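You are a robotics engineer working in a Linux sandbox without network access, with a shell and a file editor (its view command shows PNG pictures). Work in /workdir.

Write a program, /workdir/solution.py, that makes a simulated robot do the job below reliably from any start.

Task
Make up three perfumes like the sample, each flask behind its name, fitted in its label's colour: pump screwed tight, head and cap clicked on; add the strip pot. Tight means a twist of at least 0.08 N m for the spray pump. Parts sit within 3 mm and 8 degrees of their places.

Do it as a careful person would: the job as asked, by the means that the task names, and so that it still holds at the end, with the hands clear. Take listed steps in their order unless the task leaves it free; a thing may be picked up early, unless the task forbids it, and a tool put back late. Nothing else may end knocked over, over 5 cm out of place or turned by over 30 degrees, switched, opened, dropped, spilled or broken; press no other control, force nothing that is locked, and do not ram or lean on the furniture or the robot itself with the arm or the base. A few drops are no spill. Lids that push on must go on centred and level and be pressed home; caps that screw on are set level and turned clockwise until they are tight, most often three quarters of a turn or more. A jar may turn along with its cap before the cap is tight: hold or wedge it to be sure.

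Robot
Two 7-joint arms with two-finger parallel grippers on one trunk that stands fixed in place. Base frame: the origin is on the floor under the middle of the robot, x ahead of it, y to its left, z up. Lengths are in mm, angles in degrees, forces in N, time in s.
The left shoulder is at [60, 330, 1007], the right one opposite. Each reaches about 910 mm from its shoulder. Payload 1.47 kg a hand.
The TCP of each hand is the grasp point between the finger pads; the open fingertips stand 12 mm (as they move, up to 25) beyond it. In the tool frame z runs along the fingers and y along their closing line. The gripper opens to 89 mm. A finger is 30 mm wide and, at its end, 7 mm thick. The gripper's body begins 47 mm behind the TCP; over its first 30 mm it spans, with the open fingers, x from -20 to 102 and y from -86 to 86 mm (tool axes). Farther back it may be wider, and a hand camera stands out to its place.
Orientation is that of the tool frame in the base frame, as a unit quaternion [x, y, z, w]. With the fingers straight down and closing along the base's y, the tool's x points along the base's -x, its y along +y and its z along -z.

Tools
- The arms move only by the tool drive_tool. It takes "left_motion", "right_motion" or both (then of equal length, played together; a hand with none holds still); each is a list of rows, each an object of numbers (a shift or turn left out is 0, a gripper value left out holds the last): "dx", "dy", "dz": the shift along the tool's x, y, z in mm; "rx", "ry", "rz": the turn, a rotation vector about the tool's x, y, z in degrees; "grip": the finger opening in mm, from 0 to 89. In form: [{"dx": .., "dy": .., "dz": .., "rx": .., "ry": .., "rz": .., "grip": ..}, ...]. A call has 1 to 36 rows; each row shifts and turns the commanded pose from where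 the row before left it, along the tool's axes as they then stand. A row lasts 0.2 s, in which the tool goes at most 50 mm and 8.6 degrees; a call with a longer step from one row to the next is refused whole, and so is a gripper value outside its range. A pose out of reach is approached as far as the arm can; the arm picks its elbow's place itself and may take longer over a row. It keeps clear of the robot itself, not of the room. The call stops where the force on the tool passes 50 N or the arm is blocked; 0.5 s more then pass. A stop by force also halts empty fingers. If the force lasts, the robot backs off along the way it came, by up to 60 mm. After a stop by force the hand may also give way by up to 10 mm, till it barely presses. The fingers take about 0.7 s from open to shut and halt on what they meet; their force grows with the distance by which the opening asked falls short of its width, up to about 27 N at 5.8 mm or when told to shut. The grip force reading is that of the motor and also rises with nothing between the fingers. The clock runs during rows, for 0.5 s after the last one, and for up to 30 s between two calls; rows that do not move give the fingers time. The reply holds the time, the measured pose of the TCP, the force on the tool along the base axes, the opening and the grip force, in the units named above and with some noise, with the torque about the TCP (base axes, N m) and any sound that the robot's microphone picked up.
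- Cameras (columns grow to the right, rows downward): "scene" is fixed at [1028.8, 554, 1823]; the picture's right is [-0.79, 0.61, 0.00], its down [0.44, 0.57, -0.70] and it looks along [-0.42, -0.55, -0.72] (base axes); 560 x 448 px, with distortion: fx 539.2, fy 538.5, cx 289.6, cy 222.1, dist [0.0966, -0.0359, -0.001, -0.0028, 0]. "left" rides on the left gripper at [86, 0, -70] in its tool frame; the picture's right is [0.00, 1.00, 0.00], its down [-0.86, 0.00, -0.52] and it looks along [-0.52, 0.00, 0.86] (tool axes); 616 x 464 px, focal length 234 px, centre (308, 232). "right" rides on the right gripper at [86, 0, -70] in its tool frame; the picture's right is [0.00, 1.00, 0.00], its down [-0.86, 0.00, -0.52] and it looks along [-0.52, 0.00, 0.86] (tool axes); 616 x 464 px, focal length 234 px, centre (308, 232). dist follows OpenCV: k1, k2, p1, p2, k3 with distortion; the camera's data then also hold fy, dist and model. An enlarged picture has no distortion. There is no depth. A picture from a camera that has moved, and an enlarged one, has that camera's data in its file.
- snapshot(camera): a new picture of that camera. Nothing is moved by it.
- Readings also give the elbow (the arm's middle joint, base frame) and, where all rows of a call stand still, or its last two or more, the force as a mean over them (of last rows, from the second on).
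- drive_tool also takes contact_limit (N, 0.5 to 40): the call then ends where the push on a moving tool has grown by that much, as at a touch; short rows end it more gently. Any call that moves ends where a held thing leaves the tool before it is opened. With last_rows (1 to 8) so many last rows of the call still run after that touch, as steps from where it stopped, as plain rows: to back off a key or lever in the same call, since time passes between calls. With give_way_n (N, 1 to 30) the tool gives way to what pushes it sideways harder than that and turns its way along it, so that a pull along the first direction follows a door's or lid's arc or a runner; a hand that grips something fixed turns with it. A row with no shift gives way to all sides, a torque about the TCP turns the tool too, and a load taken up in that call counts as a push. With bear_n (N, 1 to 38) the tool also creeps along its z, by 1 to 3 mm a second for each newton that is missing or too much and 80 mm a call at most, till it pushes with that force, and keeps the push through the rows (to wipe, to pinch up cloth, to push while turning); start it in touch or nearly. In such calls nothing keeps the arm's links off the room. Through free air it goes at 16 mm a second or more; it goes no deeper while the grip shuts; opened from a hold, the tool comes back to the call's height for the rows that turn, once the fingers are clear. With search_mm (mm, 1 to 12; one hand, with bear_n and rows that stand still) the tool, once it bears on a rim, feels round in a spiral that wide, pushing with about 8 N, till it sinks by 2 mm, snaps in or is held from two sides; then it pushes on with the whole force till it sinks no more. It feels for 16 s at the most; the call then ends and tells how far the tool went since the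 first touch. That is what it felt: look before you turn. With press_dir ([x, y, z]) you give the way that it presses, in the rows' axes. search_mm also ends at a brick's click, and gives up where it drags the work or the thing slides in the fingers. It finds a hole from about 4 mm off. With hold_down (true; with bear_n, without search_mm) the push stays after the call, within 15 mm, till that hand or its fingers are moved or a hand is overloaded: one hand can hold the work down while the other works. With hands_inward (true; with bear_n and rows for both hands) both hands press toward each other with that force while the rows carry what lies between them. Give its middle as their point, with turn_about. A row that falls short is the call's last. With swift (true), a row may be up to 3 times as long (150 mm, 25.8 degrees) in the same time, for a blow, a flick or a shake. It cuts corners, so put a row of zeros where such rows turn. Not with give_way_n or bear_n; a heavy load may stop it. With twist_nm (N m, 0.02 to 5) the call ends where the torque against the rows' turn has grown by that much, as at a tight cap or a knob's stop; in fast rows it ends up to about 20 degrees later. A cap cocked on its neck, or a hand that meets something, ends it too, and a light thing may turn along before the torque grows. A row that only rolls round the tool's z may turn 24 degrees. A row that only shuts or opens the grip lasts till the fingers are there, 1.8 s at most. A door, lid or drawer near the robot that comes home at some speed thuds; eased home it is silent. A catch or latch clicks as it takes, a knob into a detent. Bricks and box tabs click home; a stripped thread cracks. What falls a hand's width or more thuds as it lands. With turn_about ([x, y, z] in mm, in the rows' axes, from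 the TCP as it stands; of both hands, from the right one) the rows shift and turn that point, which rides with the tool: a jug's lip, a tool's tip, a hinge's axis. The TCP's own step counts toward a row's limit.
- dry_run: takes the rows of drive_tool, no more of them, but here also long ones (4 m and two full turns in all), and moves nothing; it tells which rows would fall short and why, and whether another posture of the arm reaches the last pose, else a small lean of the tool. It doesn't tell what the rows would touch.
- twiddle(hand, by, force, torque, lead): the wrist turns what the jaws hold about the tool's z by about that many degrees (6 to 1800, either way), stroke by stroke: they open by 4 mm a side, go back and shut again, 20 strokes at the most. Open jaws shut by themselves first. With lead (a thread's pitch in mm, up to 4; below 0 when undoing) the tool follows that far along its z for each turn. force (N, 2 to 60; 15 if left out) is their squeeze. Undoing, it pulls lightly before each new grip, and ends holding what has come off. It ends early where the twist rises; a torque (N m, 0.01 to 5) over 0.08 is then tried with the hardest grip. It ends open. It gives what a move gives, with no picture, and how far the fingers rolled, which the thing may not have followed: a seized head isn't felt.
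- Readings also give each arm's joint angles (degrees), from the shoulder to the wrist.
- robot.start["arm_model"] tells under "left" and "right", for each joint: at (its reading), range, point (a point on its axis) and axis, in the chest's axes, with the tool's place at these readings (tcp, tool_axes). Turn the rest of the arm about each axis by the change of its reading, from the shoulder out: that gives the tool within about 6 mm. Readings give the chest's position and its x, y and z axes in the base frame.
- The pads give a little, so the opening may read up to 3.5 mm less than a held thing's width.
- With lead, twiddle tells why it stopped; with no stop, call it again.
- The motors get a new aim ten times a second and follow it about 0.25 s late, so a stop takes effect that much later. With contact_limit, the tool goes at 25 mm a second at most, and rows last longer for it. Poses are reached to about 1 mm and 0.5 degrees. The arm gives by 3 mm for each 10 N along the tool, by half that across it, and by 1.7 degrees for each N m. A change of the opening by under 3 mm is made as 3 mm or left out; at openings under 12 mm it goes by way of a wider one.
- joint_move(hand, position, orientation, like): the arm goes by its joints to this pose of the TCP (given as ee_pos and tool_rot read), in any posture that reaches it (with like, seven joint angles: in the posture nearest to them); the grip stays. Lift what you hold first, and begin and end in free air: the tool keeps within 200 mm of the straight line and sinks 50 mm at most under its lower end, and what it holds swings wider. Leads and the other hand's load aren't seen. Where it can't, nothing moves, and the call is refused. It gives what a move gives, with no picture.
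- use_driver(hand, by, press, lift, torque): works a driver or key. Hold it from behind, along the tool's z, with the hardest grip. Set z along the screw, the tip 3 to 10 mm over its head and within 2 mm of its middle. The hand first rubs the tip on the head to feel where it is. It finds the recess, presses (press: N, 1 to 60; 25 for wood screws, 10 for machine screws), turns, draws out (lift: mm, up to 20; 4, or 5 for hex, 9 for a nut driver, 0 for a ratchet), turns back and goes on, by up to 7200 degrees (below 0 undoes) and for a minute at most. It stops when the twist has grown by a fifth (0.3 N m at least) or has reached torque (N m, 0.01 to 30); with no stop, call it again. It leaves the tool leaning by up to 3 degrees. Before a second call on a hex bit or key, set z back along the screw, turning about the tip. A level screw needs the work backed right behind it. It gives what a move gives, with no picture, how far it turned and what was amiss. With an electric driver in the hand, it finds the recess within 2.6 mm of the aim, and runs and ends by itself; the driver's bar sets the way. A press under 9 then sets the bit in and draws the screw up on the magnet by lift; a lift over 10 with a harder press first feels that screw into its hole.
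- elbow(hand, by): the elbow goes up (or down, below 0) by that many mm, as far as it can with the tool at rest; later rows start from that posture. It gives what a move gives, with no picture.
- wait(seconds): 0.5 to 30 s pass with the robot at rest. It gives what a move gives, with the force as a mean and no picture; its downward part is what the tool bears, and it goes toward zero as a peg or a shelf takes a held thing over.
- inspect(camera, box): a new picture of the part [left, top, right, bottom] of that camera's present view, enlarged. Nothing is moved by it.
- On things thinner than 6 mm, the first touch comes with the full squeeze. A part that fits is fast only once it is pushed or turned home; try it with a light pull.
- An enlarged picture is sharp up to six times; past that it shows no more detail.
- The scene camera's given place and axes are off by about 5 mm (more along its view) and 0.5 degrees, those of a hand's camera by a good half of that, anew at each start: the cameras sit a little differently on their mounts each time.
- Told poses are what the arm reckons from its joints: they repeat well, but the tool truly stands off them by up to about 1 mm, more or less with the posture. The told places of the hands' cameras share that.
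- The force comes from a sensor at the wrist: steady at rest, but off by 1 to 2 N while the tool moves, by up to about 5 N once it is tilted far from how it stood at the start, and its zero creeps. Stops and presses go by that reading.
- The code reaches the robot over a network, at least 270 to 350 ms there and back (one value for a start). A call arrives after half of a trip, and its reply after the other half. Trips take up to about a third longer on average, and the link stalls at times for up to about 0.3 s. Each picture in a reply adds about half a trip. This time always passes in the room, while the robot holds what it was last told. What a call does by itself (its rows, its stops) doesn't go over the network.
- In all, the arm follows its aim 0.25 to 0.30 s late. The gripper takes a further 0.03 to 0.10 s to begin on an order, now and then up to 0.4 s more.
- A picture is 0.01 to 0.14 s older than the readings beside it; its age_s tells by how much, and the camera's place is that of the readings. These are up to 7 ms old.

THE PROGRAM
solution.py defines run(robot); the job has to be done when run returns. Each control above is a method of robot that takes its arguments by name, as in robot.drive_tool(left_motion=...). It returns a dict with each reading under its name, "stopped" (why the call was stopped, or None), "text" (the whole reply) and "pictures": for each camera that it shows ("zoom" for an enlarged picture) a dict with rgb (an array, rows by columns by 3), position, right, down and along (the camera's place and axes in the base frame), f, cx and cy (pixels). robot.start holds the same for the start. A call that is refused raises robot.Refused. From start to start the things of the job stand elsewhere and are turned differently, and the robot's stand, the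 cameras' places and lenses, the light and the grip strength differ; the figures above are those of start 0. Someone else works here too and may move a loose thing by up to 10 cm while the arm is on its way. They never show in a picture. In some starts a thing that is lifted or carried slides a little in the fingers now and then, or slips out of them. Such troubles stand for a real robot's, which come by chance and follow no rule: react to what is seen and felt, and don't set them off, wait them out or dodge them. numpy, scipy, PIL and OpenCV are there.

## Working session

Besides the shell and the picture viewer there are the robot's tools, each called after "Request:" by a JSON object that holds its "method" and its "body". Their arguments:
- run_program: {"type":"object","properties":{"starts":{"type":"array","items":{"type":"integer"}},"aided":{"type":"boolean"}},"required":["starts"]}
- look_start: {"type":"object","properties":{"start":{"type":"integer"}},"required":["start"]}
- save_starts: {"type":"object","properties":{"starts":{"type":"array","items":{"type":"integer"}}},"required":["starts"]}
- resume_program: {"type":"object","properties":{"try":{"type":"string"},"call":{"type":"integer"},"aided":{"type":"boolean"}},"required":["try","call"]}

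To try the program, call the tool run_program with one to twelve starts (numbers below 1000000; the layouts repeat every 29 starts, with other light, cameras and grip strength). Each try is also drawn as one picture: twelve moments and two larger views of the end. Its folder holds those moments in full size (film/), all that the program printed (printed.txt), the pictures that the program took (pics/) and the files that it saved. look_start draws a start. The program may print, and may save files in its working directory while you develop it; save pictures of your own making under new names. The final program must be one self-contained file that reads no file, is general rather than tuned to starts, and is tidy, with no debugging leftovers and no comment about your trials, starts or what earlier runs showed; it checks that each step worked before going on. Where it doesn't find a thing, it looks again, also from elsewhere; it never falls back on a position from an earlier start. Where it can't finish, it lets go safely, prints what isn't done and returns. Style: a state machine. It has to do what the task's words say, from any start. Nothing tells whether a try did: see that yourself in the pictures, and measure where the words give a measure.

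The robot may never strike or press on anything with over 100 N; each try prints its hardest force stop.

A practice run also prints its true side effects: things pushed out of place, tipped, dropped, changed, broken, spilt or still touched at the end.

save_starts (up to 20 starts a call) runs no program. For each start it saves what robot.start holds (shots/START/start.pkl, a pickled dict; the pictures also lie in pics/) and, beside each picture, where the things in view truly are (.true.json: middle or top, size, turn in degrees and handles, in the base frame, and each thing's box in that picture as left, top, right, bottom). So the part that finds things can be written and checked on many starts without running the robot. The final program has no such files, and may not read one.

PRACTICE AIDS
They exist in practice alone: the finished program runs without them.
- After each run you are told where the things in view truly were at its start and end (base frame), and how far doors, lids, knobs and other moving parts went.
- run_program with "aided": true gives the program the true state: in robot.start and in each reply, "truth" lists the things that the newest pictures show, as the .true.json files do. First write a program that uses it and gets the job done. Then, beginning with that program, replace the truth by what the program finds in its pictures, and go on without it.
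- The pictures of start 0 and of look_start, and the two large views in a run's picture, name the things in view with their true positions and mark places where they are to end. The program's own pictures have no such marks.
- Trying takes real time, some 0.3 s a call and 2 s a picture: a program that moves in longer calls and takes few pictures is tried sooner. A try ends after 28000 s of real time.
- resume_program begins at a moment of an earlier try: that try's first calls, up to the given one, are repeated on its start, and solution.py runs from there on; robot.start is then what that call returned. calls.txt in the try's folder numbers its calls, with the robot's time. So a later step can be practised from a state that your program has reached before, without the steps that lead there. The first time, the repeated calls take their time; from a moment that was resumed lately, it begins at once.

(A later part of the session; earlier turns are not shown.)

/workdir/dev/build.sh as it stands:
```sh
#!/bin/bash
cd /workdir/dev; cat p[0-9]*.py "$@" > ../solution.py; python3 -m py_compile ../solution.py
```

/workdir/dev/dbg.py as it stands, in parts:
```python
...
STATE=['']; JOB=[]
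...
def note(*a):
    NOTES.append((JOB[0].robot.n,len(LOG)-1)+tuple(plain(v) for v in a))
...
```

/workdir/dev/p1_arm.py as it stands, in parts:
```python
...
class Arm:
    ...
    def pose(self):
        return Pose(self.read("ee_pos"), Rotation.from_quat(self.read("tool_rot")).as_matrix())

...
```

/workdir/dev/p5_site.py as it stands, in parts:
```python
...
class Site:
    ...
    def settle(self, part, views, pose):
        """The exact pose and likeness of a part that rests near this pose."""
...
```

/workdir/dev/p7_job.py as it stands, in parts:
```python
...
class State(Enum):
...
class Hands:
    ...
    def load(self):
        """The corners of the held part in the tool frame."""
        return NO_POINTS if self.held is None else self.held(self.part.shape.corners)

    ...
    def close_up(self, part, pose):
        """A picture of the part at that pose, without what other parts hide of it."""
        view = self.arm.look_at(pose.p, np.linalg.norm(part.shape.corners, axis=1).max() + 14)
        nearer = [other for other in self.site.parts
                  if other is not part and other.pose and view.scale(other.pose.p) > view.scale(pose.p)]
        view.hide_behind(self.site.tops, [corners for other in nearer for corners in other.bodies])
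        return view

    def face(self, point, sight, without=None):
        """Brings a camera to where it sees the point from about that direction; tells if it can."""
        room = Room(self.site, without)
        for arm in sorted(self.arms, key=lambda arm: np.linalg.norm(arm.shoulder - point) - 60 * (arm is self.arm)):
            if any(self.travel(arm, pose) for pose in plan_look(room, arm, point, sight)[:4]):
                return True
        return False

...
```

Request:
{"method": "run_program", "body": {"starts": [200,201,202,203,204,205,206,207,208,209,210,211]}}

```text
start 200: the program ran to its end; ended at 1034 s after 534 calls; force stops 0; side effects: none; picture: runs/023_start200/film.png
truly, at the start (base frame, mm): iris flask middle [616.0, 140.0, 799.0], turned -75.0 degrees; cedar flask middle [686.0, 140.0, 799.0], turned -110.0 degrees; rose flask middle [546.0, 140.0, 799.0], turned -82.0 degrees; strip pot middle [674.0, -340.0, 809.0], turned -85.0 degrees; spray pump middle [683.0, -240.0, 805.0], turned -90.0 degrees; spray head middle [537.0, -305.0, 774.0], turned -90.0 degrees; flask cap middle [686.0, 218.0, 786.0], turned -90.0 degrees; spray pump middle [529.0, -218.0, 779.0], turned 35.0 degrees; spray head middle [587.0, -305.0, 774.0], turned -90.0 degrees; flask cap middle [616.0, 218.0, 786.0], turned -90.0 degrees; spray pump middle [615.0, -240.0, 805.0], turned -90.0 degrees; spray head middle [637.0, -305.0, 774.0], turned -90.0 degrees; flask cap middle [536.0, 221.0, 782.0], turned -107.0 degrees
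truly, at the end (base frame, mm): iris flask middle [606.0, 42.0, 807.0], turned -90.0 degrees; cedar flask middle [605.0, -24.0, 807.0], turned 90.0 degrees; rose flask middle [605.0, -91.0, 807.0], turned -90.0 degrees; strip pot middle [605.0, -153.0, 817.0], turned 33.0 degrees; spray pump middle [606.0, 42.0, 819.0], turned -18.0 degrees; spray head middle [606.0, 42.0, 853.0], turned -125.0 degrees; flask cap middle [606.0, 42.0, 847.0], turned -91.0 degrees; spray pump middle [605.0, -24.0, 819.0], turned -165.0 degrees; flask cap middle [605.0, -24.0, 847.0], turned -27.0 degrees; spray pump middle [605.0, -91.0, 819.0], turned -86.0 degrees; flask cap middle [605.0, -91.0, 847.0], turned -65.0 degrees
truly, parts that move: palette lid turns from 0 (shut) to 115 (open) degrees: -0 at the start, -0 to -0 on the way, -0 at the end; right bench drawer slides from 0 (shut) to 280 (open) mm: 0 at the start, 0 to 0 on the way, 0 at the end; left bench drawer slides from 0 (shut) to 280 (open) mm: 0 at the start, 0 to 0 on the way, 0 at the end
done: three perfumes and the strip pot are on the stand

start 201: the program ran to its end; ended at 1121 s after 586 calls; force stops 0; side effects: none; picture: runs/023_start201/film.png
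truly, at the start (base frame, mm): iris flask middle [616.0, 140.0, 799.0], turned -75.0 degrees; cedar flask middle [697.0, 126.0, 799.0], turned -40.0 degrees; rose flask middle [565.0, 121.0, 799.0], turned 69.0 degrees; strip pot middle [797.0, -178.0, 776.0], turned -84.0 degrees; spray pump middle [683.0, -240.0, 805.0], turned -90.0 degrees; spray head middle [559.0, -294.0, 774.0], turned 70.0 degrees; flask cap middle [686.0, 218.0, 786.0], turned -90.0 degrees; spray pump middle [547.0, -240.0, 805.0], turned -90.0 degrees; spray head middle [601.0, -312.0, 774.0], turned 162.0 degrees; flask cap middle [616.0, 218.0, 786.0], turned -90.0 degrees; spray pump middle [615.0, -240.0, 805.0], turned -90.0 degrees; spray head middle [637.0, -305.0, 774.0], turned -90.0 degrees; flask cap middle [553.0, 205.0, 782.0], turned -70.0 degrees; nail polish cap middle [760.0, 361.0, 799.0], turned -88.0 degrees; nail polish cap middle [762.0, 407.0, 799.0], turned -102.0 degrees; wiping sponge middle [800.0, -640.0, 775.0]
truly, at the end (base frame, mm): iris flask middle [606.0, 41.0, 807.0], turned -90.0 degrees; cedar flask middle [606.0, -24.0, 807.0], turned -90.0 degrees; rose flask middle [605.0, -90.0, 807.0], turned 90.0 degrees; strip pot middle [604.0, -153.0, 817.0], turned -59.0 degrees; flask cap middle [606.0, 41.0, 847.0], turned -121.0 degrees; flask cap middle [606.0, -24.0, 847.0], turned -121.0 degrees; flask cap middle [605.0, -90.0, 847.0], turned -48.0 degrees
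truly, parts that move: palette lid turns from 0 (shut) to 115 (open) degrees: -0 at the start, -0 to -0 on the way, -0 at the end; right bench drawer slides from 0 (shut) to 280 (open) mm: 0 at the start, 0 to 0 on the way, 0 at the end; left bench drawer slides from 0 (shut) to 280 (open) mm: 0 at the start, 0 to 0 on the way, 0 at the end; face brush head turns from 0 (shut) to 360 (open) degrees: 0 at the start, 0 to 0 on the way, 0 at the end
pick: the red cap is not where it was seen
done: three perfumes and the strip pot are on the stand

start 202: the program ran to its end; ended at 1104 s after 584 calls; force stops 0; side effects: none; picture: runs/023_start202/film.png
truly, at the start (base frame, mm): iris flask middle [616.0, 240.0, 799.0], turned -75.0 degrees; cedar flask middle [686.0, 240.0, 799.0], turned -110.0 degrees; rose flask middle [546.0, 240.0, 799.0], turned -82.0 degrees; strip pot middle [729.0, -361.0, 801.0], turned 13.0 degrees; spray pump middle [683.0, -140.0, 805.0], turned -90.0 degrees; spray head middle [537.0, -205.0, 774.0], turned -90.0 degrees; flask cap middle [697.0, 337.0, 782.0], turned 179.0 degrees; spray pump middle [547.0, -140.0, 805.0], turned -90.0 degrees; spray head middle [590.0, -214.0, 774.0], turned 111.0 degrees; flask cap middle [616.0, 318.0, 786.0], turned -90.0 degrees; spray pump middle [615.0, -140.0, 805.0], turned -90.0 degrees; spray head middle [637.0, -205.0, 774.0], turned -90.0 degrees; flask cap middle [546.0, 318.0, 786.0], turned -90.0 degrees
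truly, at the end (base frame, mm): iris flask middle [604.0, 142.0, 807.0], turned -90.0 degrees; cedar flask middle [605.0, 76.0, 807.0], turned 90.0 degrees; rose flask middle [604.0, 9.0, 807.0], turned -90.0 degrees; strip pot middle [603.0, -53.0, 817.0], turned 153.0 degrees; spray pump middle [604.0, 142.0, 819.0], turned -133.0 degrees; spray head middle [604.0, 142.0, 852.0], turned -100.0 degrees; flask cap middle [604.0, 142.0, 847.0], turned 61.0 degrees; spray pump middle [605.0, 76.0, 819.0], turned -83.0 degrees; flask cap middle [605.0, 76.0, 847.0], turned -139.0 degrees; spray pump middle [604.0, 9.0, 819.0], turned -86.0 degrees; flask cap middle [604.0, 9.0, 847.0], turned -113.0 degrees
truly, parts that move: palette lid turns from 0 (shut) to 115 (open) degrees: -0 at the start, -0 to -0 on the way, -0 at the end; right bench drawer slides from 0 (shut) to 280 (open) mm: 0 at the start, 0 to 0 on the way, 0 at the end; left bench drawer slides from 0 (shut) to 280 (open) mm: 0 at the start, 0 to 0 on the way, 0 at the end
pick: the hand met something beside the black pump
look: the red cap is not where it was seen
done: three perfumes and the strip pot are on the stand

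start 203: the program ran to its end; ended at 943 s after 497 calls; force stops 0; side effects: none; picture: runs/023_start203/film.png
truly, at the start (base frame, mm): iris flask middle [667.0, 51.0, 799.0], turned 59.0 degrees; cedar flask middle [736.0, 40.0, 799.0], turned -110.0 degrees; rose flask middle [590.0, 56.0, 799.0], turned 17.0 degrees; strip pot middle [675.0, -462.0, 809.0], turned -55.0 degrees; spray pump middle [733.0, -340.0, 805.0], turned -90.0 degrees; spray head middle [587.0, -405.0, 774.0], turned -90.0 degrees; flask cap middle [736.0, 118.0, 786.0], turned -90.0 degrees; spray pump middle [597.0, -340.0, 805.0], turned -90.0 degrees; spray head middle [640.0, -389.0, 774.0], turned -63.0 degrees; flask cap middle [666.0, 118.0, 786.0], turned -90.0 degrees; spray pump middle [665.0, -340.0, 805.0], turned -90.0 degrees; spray head middle [701.0, -387.0, 774.0], turned 16.0 degrees; flask cap middle [596.0, 118.0, 786.0], turned -90.0 degrees
truly, at the end (base frame, mm): iris flask middle [655.0, -58.0, 807.0], turned 90.0 degrees; cedar flask middle [655.0, -124.0, 807.0], turned -90.0 degrees; rose flask middle [654.0, -190.0, 807.0], turned -90.0 degrees; strip pot middle [654.0, -251.0, 817.0], turned 90.0 degrees; spray pump middle [655.0, -58.0, 819.0], turned -46.0 degrees; flask cap middle [655.0, -58.0, 847.0], turned -72.0 degrees; flask cap middle [655.0, -124.0, 847.0], turned -29.0 degrees; spray pump middle [654.0, -190.0, 819.0], turned -41.0 degrees; flask cap middle [654.0, -190.0, 847.0], turned -105.0 degrees
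truly, parts that move: palette lid turns from 0 (shut) to 115 (open) degrees: -0 at the start, -0 to -0 on the way, -0 at the end; right bench drawer slides from 0 (shut) to 280 (open) mm: 0 at the start, 0 to 0 on the way, 0 at the end; left bench drawer slides from 0 (shut) to 280 (open) mm: 0 at the start, 0 to 0 on the way, 0 at the end
done: three perfumes and the strip pot are on the stand

start 204: the program ran to its end; ended at 989 s after 535 calls; force stops 0; side effects: none; picture: runs/023_start204/film.png
truly, at the start (base frame, mm): iris flask middle [648.0, 195.0, 799.0], turned 26.0 degrees; cedar flask middle [736.0, 190.0, 799.0], turned -110.0 degrees; rose flask middle [596.0, 190.0, 799.0], turned -82.0 degrees; strip pot middle [650.0, -304.0, 809.0], turned -115.0 degrees; spray pump middle [733.0, -190.0, 805.0], turned -90.0 degrees; spray head middle [587.0, -255.0, 774.0], turned -90.0 degrees; flask cap middle [736.0, 268.0, 786.0], turned -90.0 degrees; spray pump middle [611.0, -163.0, 779.0], turned 46.0 degrees; spray head middle [653.0, -241.0, 774.0], turned 77.0 degrees; flask cap middle [666.0, 268.0, 786.0], turned -90.0 degrees; spray pump middle [665.0, -190.0, 805.0], turned -90.0 degrees; spray head middle [687.0, -255.0, 774.0], turned -90.0 degrees; flask cap middle [605.0, 256.0, 782.0], turned 95.0 degrees; perfume stand middle [642.0, 0.0, 779.0], turned -90.0 degrees; craft board middle [665.0, 0.0, 787.0], turned -90.0 degrees
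truly, at the end (base frame, mm): iris flask middle [655.0, 92.0, 807.0], turned -90.0 degrees; cedar flask middle [655.0, 26.0, 807.0], turned -90.0 degrees; rose flask middle [655.0, -40.0, 807.0], turned -90.0 degrees; strip pot middle [654.0, -102.0, 817.0], turned -115.0 degrees; spray pump middle [655.0, 92.0, 819.0], turned -105.0 degrees; spray head middle [655.0, 92.0, 852.0], turned -13.0 degrees; flask cap middle [655.0, 92.0, 847.0], turned -165.0 degrees; spray pump middle [655.0, 26.0, 819.0], turned 137.0 degrees; flask cap middle [655.0, 26.0, 847.0], turned -119.0 degrees; spray pump middle [655.0, -40.0, 819.0], turned -89.0 degrees; flask cap middle [655.0, -40.0, 847.0], turned -178.0 degrees
truly, parts that move: palette lid turns from 0 (shut) to 115 (open) degrees: -0 at the start, -0 to -0 on the way, -0 at the end; right bench drawer slides from 0 (shut) to 280 (open) mm: 0 at the start, 0 to 0 on the way, 0 at the end; left bench drawer slides from 0 (shut) to 280 (open) mm: 0 at the start, 0 to 0 on the way, 0 at the end
done: three perfumes and the strip pot are on the stand

start 205: the program ran to its end; ended at 1066 s after 579 calls; force stops 0; side effects: none; picture: runs/023_start205/film.png
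truly, at the start (base frame, mm): iris flask middle [716.0, 90.0, 799.0], turned -75.0 degrees; cedar flask middle [799.0, 93.0, 799.0], turned -9.0 degrees; rose flask middle [646.0, 90.0, 799.0], turned -82.0 degrees; strip pot middle [633.0, -393.0, 809.0], turned 82.0 degrees; spray pump middle [783.0, -290.0, 805.0], turned -90.0 degrees; spray head middle [637.0, -355.0, 774.0], turned -90.0 degrees; flask cap middle [786.0, 168.0, 786.0], turned -90.0 degrees; spray pump middle [647.0, -290.0, 805.0], turned -90.0 degrees; spray head middle [687.0, -355.0, 774.0], turned -90.0 degrees; flask cap middle [734.0, 170.0, 782.0], turned -144.0 degrees; spray pump middle [715.0, -290.0, 805.0], turned -90.0 degrees; spray head middle [737.0, -355.0, 774.0], turned -90.0 degrees; flask cap middle [641.0, 151.0, 782.0], turned 174.0 degrees
truly, at the end (base frame, mm): iris flask middle [705.0, -8.0, 807.0], turned -90.0 degrees; cedar flask middle [705.0, -74.0, 807.0], turned -90.0 degrees; rose flask middle [705.0, -140.0, 807.0], turned -90.0 degrees; strip pot middle [704.0, -203.0, 817.0], turned -128.0 degrees; spray pump middle [705.0, -8.0, 819.0], turned -106.0 degrees; spray head middle [705.0, -8.0, 852.0], turned -127.0 degrees; flask cap middle [705.0, -8.0, 847.0], turned -151.0 degrees; spray pump middle [705.0, -74.0, 819.0], turned -10.0 degrees; flask cap middle [705.0, -74.0, 847.0], turned -178.0 degrees; spray pump middle [705.0, -140.0, 819.0], turned -13.0 degrees; flask cap middle [705.0, -140.0, 847.0], turned -118.0 degrees
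truly, parts that move: palette lid turns from 0 (shut) to 115 (open) degrees: -0 at the start, -0 to -0 on the way, -0 at the end; right bench drawer slides from 0 (shut) to 280 (open) mm: 0 at the start, 0 to 0 on the way, 0 at the end; left bench drawer slides from 0 (shut) to 280 (open) mm: 0 at the start, 0 to 0 on the way, 0 at the end
done: three perfumes and the strip pot are on the stand

start 206: the program ran to its end; ended at 1085 s after 592 calls; force stops 0; side effects: none; picture: runs/023_start206/film.png
truly, at the start (base frame, mm): iris flask middle [666.0, 190.0, 799.0], turned -75.0 degrees; cedar flask middle [720.0, 209.0, 799.0], turned 30.0 degrees; rose flask middle [596.0, 190.0, 799.0], turned -82.0 degrees; strip pot middle [674.0, -367.0, 801.0], turned 82.0 degrees; spray pump middle [733.0, -190.0, 805.0], turned -90.0 degrees; spray head middle [580.0, -240.0, 774.0], turned 156.0 degrees; flask cap middle [736.0, 268.0, 786.0], turned -90.0 degrees; spray pump middle [597.0, -190.0, 805.0], turned -90.0 degrees; spray head middle [640.0, -240.0, 774.0], turned -26.0 degrees; flask cap middle [662.0, 287.0, 782.0], turned 9.0 degrees; spray pump middle [665.0, -190.0, 805.0], turned -90.0 degrees; spray head middle [687.0, -255.0, 774.0], turned -90.0 degrees; flask cap middle [582.0, 279.0, 782.0], turned -157.0 degrees
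truly, at the end (base frame, mm): iris flask middle [655.0, 92.0, 807.0], turned -90.0 degrees; cedar flask middle [655.0, 26.0, 807.0], turned 91.0 degrees; rose flask middle [655.0, -40.0, 807.0], turned -90.0 degrees; strip pot middle [654.0, -102.0, 817.0], turned -159.0 degrees; spray pump middle [655.0, 92.0, 819.0], turned -120.0 degrees; spray head middle [655.0, 92.0, 853.0], turned -105.0 degrees; flask cap middle [655.0, 92.0, 847.0], turned -91.0 degrees; spray pump middle [655.0, 26.0, 819.0], turned -83.0 degrees; flask cap middle [655.0, 26.0, 847.0], turned -176.0 degrees; spray pump middle [655.0, -40.0, 819.0], turned 165.0 degrees; flask cap middle [655.0, -40.0, 847.0], turned -166.0 degrees
truly, parts that move: palette lid turns from 0 (shut) to 115 (open) degrees: -0 at the start, -0 to -0 on the way, -0 at the end; right bench drawer slides from 0 (shut) to 280 (open) mm: 0 at the start, 0 to 0 on the way, 0 at the end; left bench drawer slides from 0 (shut) to 280 (open) mm: 0 at the start, 0 to 0 on the way, 0 at the end
pick: the gold cap is not where it was seen
done: three perfumes and the strip pot are on the stand

start 207: the program ran to its end; ended at 1024 s after 551 calls; force stops 0; side effects: none; picture: runs/023_start207/film.png
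truly, at the start (base frame, mm): iris flask middle [616.0, 140.0, 799.0], turned -75.0 degrees; cedar flask middle [670.0, 139.0, 799.0], turned 11.0 degrees; rose flask middle [563.0, 155.0, 799.0], turned 173.0 degrees; strip pot middle [708.0, -367.0, 809.0], turned 46.0 degrees; spray pump middle [683.0, -240.0, 805.0], turned -90.0 degrees; spray head middle [540.0, -317.0, 774.0], turned -15.0 degrees; flask cap middle [686.0, 218.0, 786.0], turned -90.0 degrees; spray pump middle [547.0, -240.0, 805.0], turned -90.0 degrees; spray head middle [587.0, -305.0, 774.0], turned -90.0 degrees; flask cap middle [630.0, 223.0, 782.0], turned 46.0 degrees; spray pump middle [629.0, -271.0, 779.0], turned 133.0 degrees; spray head middle [637.0, -305.0, 774.0], turned -90.0 degrees; flask cap middle [546.0, 218.0, 786.0], turned -90.0 degrees; perfume stand middle [592.0, -50.0, 779.0], turned -90.0 degrees; craft board middle [615.0, -50.0, 787.0], turned -90.0 degrees; sample spray middle [702.0, -18.0, 818.0], turned -90.0 degrees
truly, at the end (base frame, mm): iris flask middle [606.0, 41.0, 807.0], turned -90.0 degrees; cedar flask middle [605.0, -24.0, 807.0], turned 91.0 degrees; rose flask middle [605.0, -91.0, 807.0], turned -90.0 degrees; strip pot middle [604.0, -153.0, 817.0], turned 125.0 degrees; spray pump middle [606.0, 41.0, 819.0], turned 2.0 degrees; spray head middle [606.0, 41.0, 853.0], turned 29.0 degrees; flask cap middle [606.0, 41.0, 847.0], turned -118.0 degrees; spray pump middle [605.0, -24.0, 819.0], turned -172.0 degrees; flask cap middle [605.0, -24.0, 847.0], turned -161.0 degrees; spray pump middle [605.0, -91.0, 819.0], turned -162.0 degrees; flask cap middle [605.0, -91.0, 847.0], turned -168.0 degrees
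truly, parts that move: palette lid turns from 0 (shut) to 115 (open) degrees: -0 at the start, -0 to -0 on the way, -0 at the end; right bench drawer slides from 0 (shut) to 280 (open) mm: 0 at the start, 0 to 0 on the way, 0 at the end; left bench drawer slides from 0 (shut) to 280 (open) mm: 0 at the start, 0 to 0 on the way, 0 at the end
look: the black pump is not where it was seen
done: three perfumes and the strip pot are on the stand

start 208: the program ran to its end; ended at 916 s after 481 calls; force stops 0; side effects: none; picture: runs/023_start208/film.png
truly, at the start (base frame, mm): iris flask middle [597.0, 178.0, 799.0], turned 142.0 degrees; cedar flask middle [702.0, 171.0, 799.0], turned 103.0 degrees; rose flask middle [546.0, 190.0, 799.0], turned -82.0 degrees; strip pot middle [533.0, -298.0, 809.0], turned 101.0 degrees; spray pump middle [683.0, -190.0, 805.0], turned -90.0 degrees; spray head middle [571.0, -265.0, 774.0], turned 73.0 degrees; flask cap middle [686.0, 268.0, 786.0], turned -90.0 degrees; spray pump middle [547.0, -190.0, 805.0], turned -90.0 degrees; spray head middle [606.0, -268.0, 774.0], turned -105.0 degrees; flask cap middle [616.0, 268.0, 786.0], turned -90.0 degrees; spray pump middle [615.0, -190.0, 805.0], turned -90.0 degrees; spray head middle [637.0, -255.0, 774.0], turned -90.0 degrees; flask cap middle [546.0, 268.0, 786.0], turned -90.0 degrees; perfume stand middle [592.0, 0.0, 779.0], turned -90.0 degrees; craft board middle [615.0, 0.0, 787.0], turned -90.0 degrees; sample spray middle [703.0, 32.0, 818.0], turned -90.0 degrees
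truly, at the end (base frame, mm): iris flask middle [604.0, 92.0, 807.0], turned 90.0 degrees; cedar flask middle [604.0, 26.0, 807.0], turned 91.0 degrees; rose flask middle [604.0, -41.0, 807.0], turned -90.0 degrees; strip pot middle [604.0, -102.0, 817.0], turned 87.0 degrees; spray pump middle [604.0, 92.0, 819.0], turned -49.0 degrees; spray head middle [604.0, 92.0, 852.0], turned -57.0 degrees; flask cap middle [604.0, 92.0, 847.0], turned -136.0 degrees; spray pump middle [604.0, 26.0, 819.0], turned -106.0 degrees; spray head middle [604.0, 26.0, 854.0], turned -147.0 degrees; flask cap middle [604.0, 26.0, 847.0], turned -46.0 degrees; spray pump middle [604.0, -41.0, 819.0], turned -48.0 degrees; spray head middle [604.0, -41.0, 852.0], turned -23.0 degrees; flask cap middle [604.0, -41.0, 847.0], turned -105.0 degrees
truly, parts that move: palette lid turns from 0 (shut) to 115 (open) degrees: -0 at the start, -0 to -0 on the way, -0 at the end; right bench drawer slides from 0 (shut) to 280 (open) mm: 0 at the start, 0 to 0 on the way, 0 at the end; left bench drawer slides from 0 (shut) to 280 (open) mm: 0 at the start, 0 to 0 on the way, 0 at the end
done: three perfumes and the strip pot are on the stand

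start 209: the program ran to its end; ended at 1275 s after 757 calls; force stops 0; side effects: none; picture: runs/023_start209/film.png
truly, at the start (base frame, mm): iris flask middle [616.0, 140.0, 799.0], turned -75.0 degrees; cedar flask middle [686.0, 140.0, 799.0], turned -110.0 degrees; rose flask middle [546.0, 140.0, 799.0], turned -82.0 degrees; strip pot middle [516.0, -346.0, 809.0], turned 78.0 degrees; spray pump middle [683.0, -240.0, 805.0], turned -90.0 degrees; spray head middle [537.0, -305.0, 774.0], turned -90.0 degrees; flask cap middle [686.0, 218.0, 786.0], turned -90.0 degrees; spray pump middle [535.0, -267.0, 779.0], turned 84.0 degrees; spray head middle [587.0, -305.0, 774.0], turned -90.0 degrees; flask cap middle [616.0, 218.0, 786.0], turned -90.0 degrees; spray pump middle [631.0, -265.0, 779.0], turned 140.0 degrees; spray head middle [637.0, -305.0, 774.0], turned -90.0 degrees; flask cap middle [546.0, 218.0, 786.0], turned -90.0 degrees; wiping sponge middle [800.0, -640.0, 775.0]; glass cleaner trigger middle [895.0, -650.0, 925.0], turned to -0.0 degrees (shut 0.0, open 22.0); colour swatch tile middle [805.0, -520.0, 764.0], turned -90.0 degrees
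truly, at the end (base frame, mm): iris flask middle [605.0, 41.0, 807.0], turned -91.0 degrees; cedar flask middle [605.0, -24.0, 807.0], turned 90.0 degrees; rose flask middle [604.0, -91.0, 807.0], turned -90.0 degrees; strip pot middle [604.0, -152.0, 817.0], turned 122.0 degrees; spray pump middle [605.0, 41.0, 819.0], turned -44.0 degrees; spray head middle [605.0, 41.0, 852.0], turned -144.0 degrees; flask cap middle [605.0, 41.0, 847.0], turned -105.0 degrees; spray pump middle [579.0, 150.0, 778.0], turned 67.0 degrees; spray head middle [587.0, -305.0, 774.0], turned -90.0 degrees; flask cap middle [616.0, 218.0, 786.0], turned -90.0 degrees; flask cap middle [604.0, -91.0, 847.0], turned 179.0 degrees
truly, parts that move: glass cleaner trigger turns from 0 (shut) to 22 (open) degrees: -0 at the start, -0 to -0 on the way, -0 at the end; palette lid turns from 0 (shut) to 115 (open) degrees: -0 at the start, -0 to -0 on the way, -0 at the end; right bench drawer slides from 0 (shut) to 280 (open) mm: 0 at the start, 0 to 0 on the way, 0 at the end; face brush head turns from 0 (shut) to 360 (open) degrees: 0 at the start, 0 to 0 on the way, 0 at the end; left bench drawer slides from 0 (shut) to 280 (open) mm: 0 at the start, 0 to 0 on the way, 0 at the end
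look: the black pump is not where it was seen
look: the black pump is not where it was seen
look: the black pump is not where it was seen
look: the black pump is not where it was seen
look: the black pump is not where it was seen
look: the black pump is not where it was seen
look: the black pump is not where it was seen
look: the black pump is not where it was seen
not done: black pump, black head, black cap

start 210: the program ran to its end; ended at 992 s after 540 calls; force stops 0; side effects: none; picture: runs/023_start210/film.png
truly, at the start (base frame, mm): iris flask middle [665.0, 140.0, 799.0], turned -75.0 degrees; cedar flask middle [735.0, 140.0, 799.0], turned -110.0 degrees; rose flask middle [595.0, 140.0, 799.0], turned -82.0 degrees; strip pot middle [776.0, -410.0, 801.0], turned 166.0 degrees; spray pump middle [734.0, -240.0, 805.0], turned -90.0 degrees; spray head middle [601.0, -288.0, 774.0], turned 63.0 degrees; flask cap middle [735.0, 218.0, 786.0], turned -90.0 degrees; spray pump middle [598.0, -240.0, 805.0], turned -90.0 degrees; spray head middle [638.0, -305.0, 774.0], turned -90.0 degrees; flask cap middle [657.0, 233.0, 782.0], turned -97.0 degrees; spray pump middle [666.0, -240.0, 805.0], turned -90.0 degrees; spray head middle [688.0, -305.0, 774.0], turned -90.0 degrees; flask cap middle [595.0, 218.0, 786.0], turned -90.0 degrees; perfume stand middle [643.0, -50.0, 779.0], turned -90.0 degrees; craft board middle [665.0, -50.0, 787.0], turned -90.0 degrees
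truly, at the end (base frame, mm): iris flask middle [656.0, 42.0, 807.0], turned -90.0 degrees; cedar flask middle [656.0, -24.0, 807.0], turned -91.0 degrees; rose flask middle [656.0, -89.0, 807.0], turned -90.0 degrees; strip pot middle [655.0, -152.0, 817.0], turned -41.0 degrees; spray pump middle [656.0, 42.0, 819.0], turned -73.0 degrees; flask cap middle [656.0, 42.0, 847.0], turned 150.0 degrees; spray pump middle [656.0, -24.0, 819.0], turned -73.0 degrees; flask cap middle [656.0, -24.0, 847.0], turned 104.0 degrees; spray pump middle [656.0, -89.0, 819.0], turned -27.0 degrees; flask cap middle [656.0, -89.0, 847.0], turned 164.0 degrees
truly, parts that move: palette lid turns from 0 (shut) to 115 (open) degrees: -0 at the start, -0 to -0 on the way, -0 at the end; right bench drawer slides from 0 (shut) to 280 (open) mm: 0 at the start, 0 to 0 on the way, 0 at the end; left bench drawer slides from 0 (shut) to 280 (open) mm: 0 at the start, 0 to 0 on the way, 0 at the end
done: three perfumes and the strip pot are on the stand

start 211: the program ran to its end; ended at 1095 s after 587 calls; force stops 0; side effects: none; picture: runs/023_start211/film.png
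truly, at the start (base frame, mm): iris flask middle [665.0, 190.0, 799.0], turned -75.0 degrees; cedar flask middle [745.0, 194.0, 799.0], turned 107.0 degrees; rose flask middle [615.0, 206.0, 799.0], turned 78.0 degrees; strip pot middle [764.0, -363.0, 775.0], turned 4.0 degrees; spray pump middle [734.0, -190.0, 805.0], turned -90.0 degrees; spray head middle [588.0, -255.0, 774.0], turned -90.0 degrees; flask cap middle [735.0, 268.0, 786.0], turned -90.0 degrees; spray pump middle [598.0, -190.0, 805.0], turned -90.0 degrees; spray head middle [638.0, -255.0, 774.0], turned -90.0 degrees; flask cap middle [665.0, 268.0, 786.0], turned -90.0 degrees; spray pump middle [666.0, -190.0, 805.0], turned -90.0 degrees; spray head middle [685.0, -242.0, 774.0], turned -116.0 degrees; flask cap middle [603.0, 283.0, 783.0], turned 97.0 degrees; perfume stand middle [643.0, 0.0, 779.0], turned -90.0 degrees; craft board middle [665.0, 0.0, 787.0], turned -90.0 degrees
truly, at the end (base frame, mm): iris flask middle [655.0, 92.0, 807.0], turned -90.0 degrees; cedar flask middle [655.0, 26.0, 807.0], turned 90.0 degrees; rose flask middle [655.0, -40.0, 807.0], turned 90.0 degrees; strip pot middle [654.0, -101.0, 817.0], turned 171.0 degrees; spray pump middle [655.0, 92.0, 819.0], turned -101.0 degrees; spray head middle [655.0, 92.0, 852.0], turned -3.0 degrees; flask cap middle [655.0, 92.0, 847.0], turned 143.0 degrees; spray pump middle [655.0, 26.0, 819.0], turned -18.0 degrees; flask cap middle [655.0, 26.0, 847.0], turned 119.0 degrees; spray pump middle [655.0, -40.0, 819.0], turned -56.0 degrees; flask cap middle [655.0, -40.0, 847.0], turned -164.0 degrees
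truly, parts that move: palette lid turns from 0 (shut) to 115 (open) degrees: -0 at the start, -0 to -0 on the way, -0 at the end; right bench drawer slides from 0 (shut) to 280 (open) mm: 0 at the start, 0 to 0 on the way, 0 at the end; left bench drawer slides from 0 (shut) to 280 (open) mm: 0 at the start, 0 to 0 on the way, 0 at the end
pick: the gold head is not where it was seen
done: three perfumes and the strip pot are on the stand
```

```bash
cd /workdir; ls runs/023_start209/pics | wc -l; ls runs/023_start209/pics | sed -n 1,6p; grep -n inspect runs/023_start209/calls.txt | cut -c1-110 | sed -n 36,62p; cat runs/023_start209/pics/$(ls runs/023_start209/pics | grep json | sed -n 30p); cat dev/off.py | head -40
```

```text
328
000_left.json
000_left.png
000_right.json
000_right.png
000_scene.json
000_scene.png
184:184 350.1 s inspect
187:187 352.6 s inspect
190:190 354.9 s inspect
193:193 357.9 s inspect
198:198 366.9 s inspect
201:201 369.7 s inspect
204:204 372.0 s inspect
207:207 374.7 s inspect
212:212 397.4 s inspect
219:219 413.1 s inspect
221:221 416.7 s inspect
234:234 441.6 s inspect
237:237 445.3 s inspect
240:240 447.9 s inspect
243:243 450.2 s inspect
246:246 453.1 s inspect
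252:252 462.5 s inspect
255:255 465.0 s inspect
258:258 467.4 s inspect
261:261 470.1 s inspect
266:266 491.1 s inspect
270:270 495.4 s inspect
272:272 498.1 s inspect
327:327 630.0 s inspect
330:330 632.5 s inspect
333:333 635.0 s inspect
336:336 637.8 s inspect
{"position": [604.5, -110.7, 936.0], "right": [-1.0, 0.0026, -0.0012], "down": [0.0015, 0.8556, 0.5177], "along": [0.0023, 0.5177, -0.8556], "f": 718.5, "cx": 311.1, "cy": 215.1, "age_s": 0.031}import glob,pickle,sys,time,os
src=''.join(open(f).read() for f in sorted(glob.glob('/workdir/dev/p[0-9]*.py')))
note=lambda *a:None
exec(compile(src,'sol','exec'))
np.set_printoptions(precision=2,suppress=True,linewidth=160)
def load(d):
    return pickle.load(open(d+'/log.pkl','rb'))
def mkview(e,mount=np.zeros(6),white=np.full(3,170.)):
    h=e['hand']; r=e['read']
    v=View(e['pic'],Pose(np.array(r[h+'_ee_pos']),Rotation.from_quat(r[h+'_tool_rot']).as_matrix()),r[h+'_opening'],mount,white); v.rgb=e['pic']['rgb']; return v
DIRS=sorted(glob.glob('/workdir/runs/015*'))+['/workdir/runs/014_start4']

def views(d,sel=lambda e:True):
    cal=pickle.load(open('/workdir/dev/cal.pkl','rb')); out=[]
    for i,e in enumerate(load(d)['log']):
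        if sel(e):
            m,p,yaw,w=cal[d,e['hand']]; v=mkview(e,m,w); v.tag=e['tag']; v.truth=e['truth']; v.stand=upright(p,yaw); v.hand=e['hand']; v.i=i; out.append(v)
    return out
def D(s): return [d for d in DIRS if d.endswith('start%d'%s)][0]
def sheet(ims,cols,sc=1.0,name='m'):
    h=max(i.shape[0] for i in ims); w=max(i.shape[1] for i in ims)
    ims=[cv2.resize(cv2.copyMakeBorder(np.ascontiguousarray(i),0,h-i.shape[0],0,w-i.shape[1],0),None,fx=sc,fy=sc,interpolation=cv2.INTER_AREA) for i in ims]
    while len(ims)%cols: ims.append(np.zeros_like(ims[0]))
    cv2.imwrite('/workdir/v/%s.png'%name,np.vstack([np.hstack(ims[i:i+cols]) for i in range(0,len(ims),cols)])[...,::-1])
```

View /workdir/runs/023_start209/film.png

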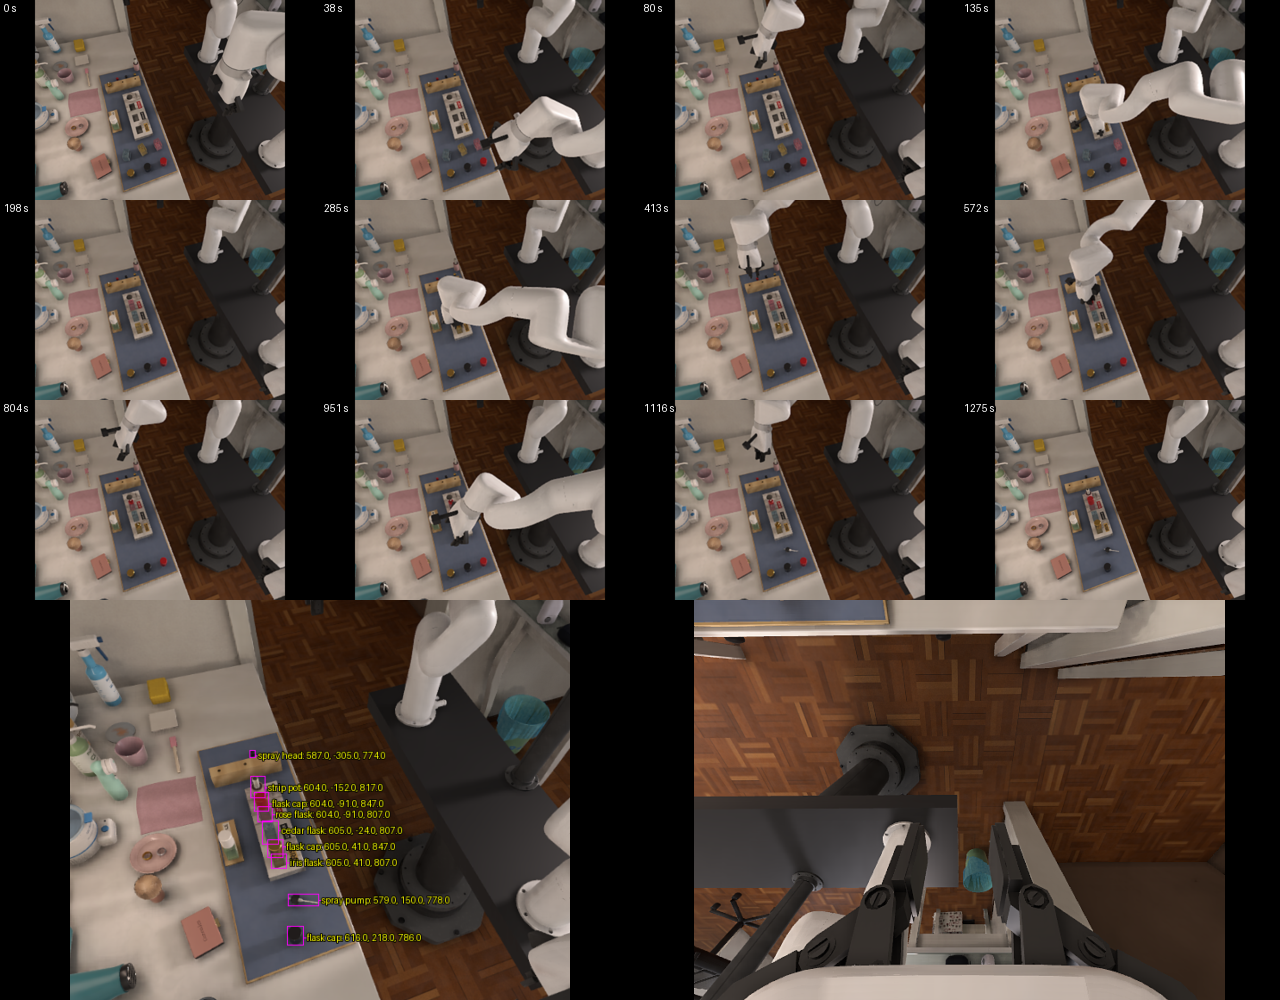

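```bash
cd /workdir; python3 - <<'E'
import glob,json,cv2,numpy as np
fs=[f for f in sorted(glob.glob('runs/023_start209/pics/*.json')) if json.load(open(f)).get('f',0)>600]
sel=[f for f in fs if 150<=int(f.split('/')[-1][:3])<=520] 
print(len(fs),[f.split('/')[-1][:-5] for f in fs][:60])
E
```

```text
41 ['080_zoom', '084_zoom', '096_zoom', '099_zoom', '104_zoom', '116_zoom', '119_zoom', '124_zoom', '135_zoom', '141_zoom', '212_zoom', '245_zoom', '253_zoom', '269_zoom', '303_zoom', '398_zoom', '429_zoom', '461_zoom', '494_zoom', '558_zoom', '589_zoom', '652_zoom', '669_zoom', '673_zoom', '675_zoom', '692_zoom', '697_zoom', '699_zoom', '718_zoom', '722_zoom', '724_zoom', '753_zoom', '756_zoom', '760_zoom', '762_zoom', '780_zoom', '786_zoom', '803_zoom', '804_zoom', '805_zoom', '808_zoom']
```

```bash
cd /workdir; python3 - <<'E'
import glob,json,cv2,numpy as np
ims=[]
for k in('141','212','245','253','269','303','398','429','461','558','589','652'):
    im=cv2.imread('runs/023_start209/pics/%s_zoom.png'%k); im=np.clip(im*1.4,0,255).astype(np.uint8); cv2.putText(im,k,(5,30),0,1,(0,255,255),2); ims.append(cv2.resize(im,(330,248),interpolation=cv2.INTER_AREA))
cv2.imwrite('v/m.png',np.vstack([np.hstack(ims[i:i+4]) for i in(0,4,8)]))
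E
```

```text
(no output)
```

View /workdir/v/m.png

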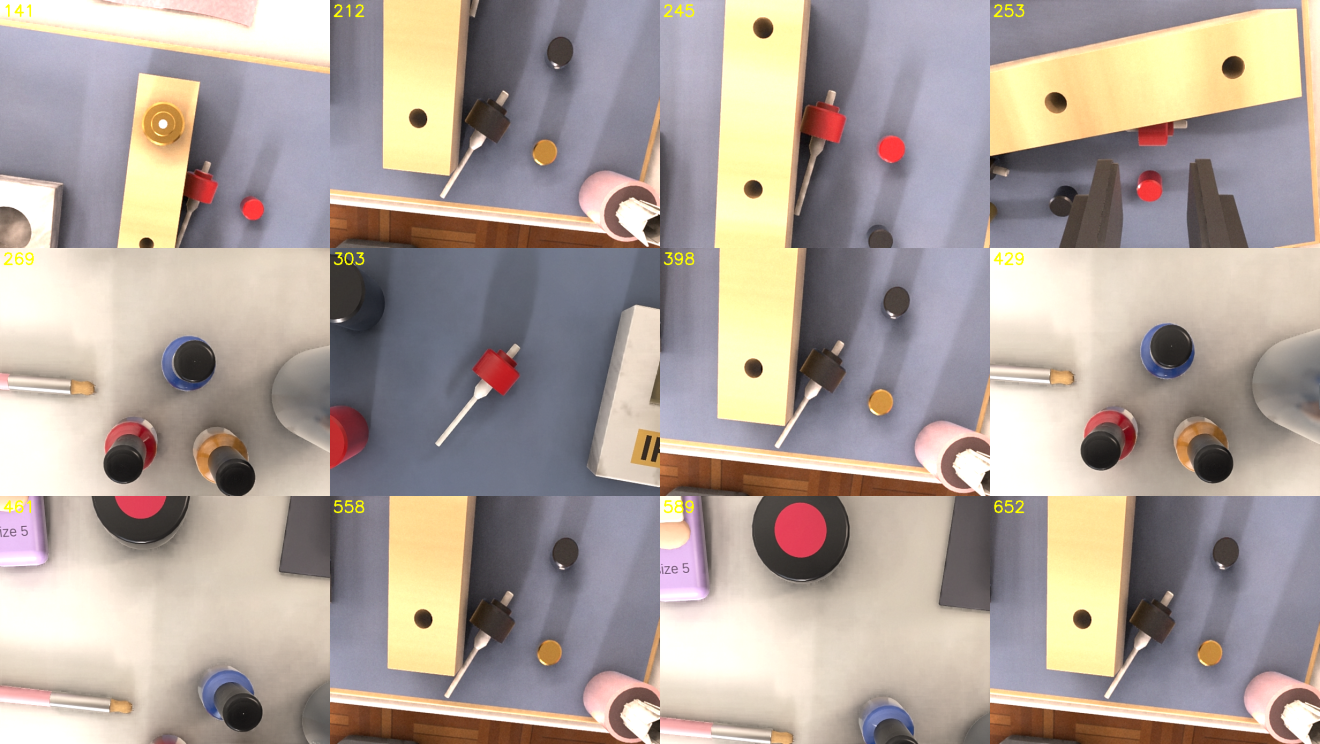

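```bash
cd /workdir/dev; cat > peek.py <<'E'

def inject(job):
    def choose():
        for step in sorted(job.steps,key=lambda s:-(s.part.pose.p[1] if s.part.pose else 0)):
            part=job.part=step.part; job.step=step; STATE[0]='look '+part.name
            if part.pose is None: print('MISSING',part.name); continue
            if part.kind!='pump' and part.paint!='black' and part.standing and part.kind!='pot' and part.kind!='flask': continue
            if job.face(part.pose.p,Z,part):
                v=job.close_up(part,part.pose); score,pose=job.site.settle(part,[v],part.pose)
                note('look',part,score,pose.p-part.pose.p,pose)
                if score<0.75: print(part.name,round(score,2),part.standing)
        return State.END
    job.choose=choose
E
./build.sh dbg.py peek.py
```

```text
(no output)
```

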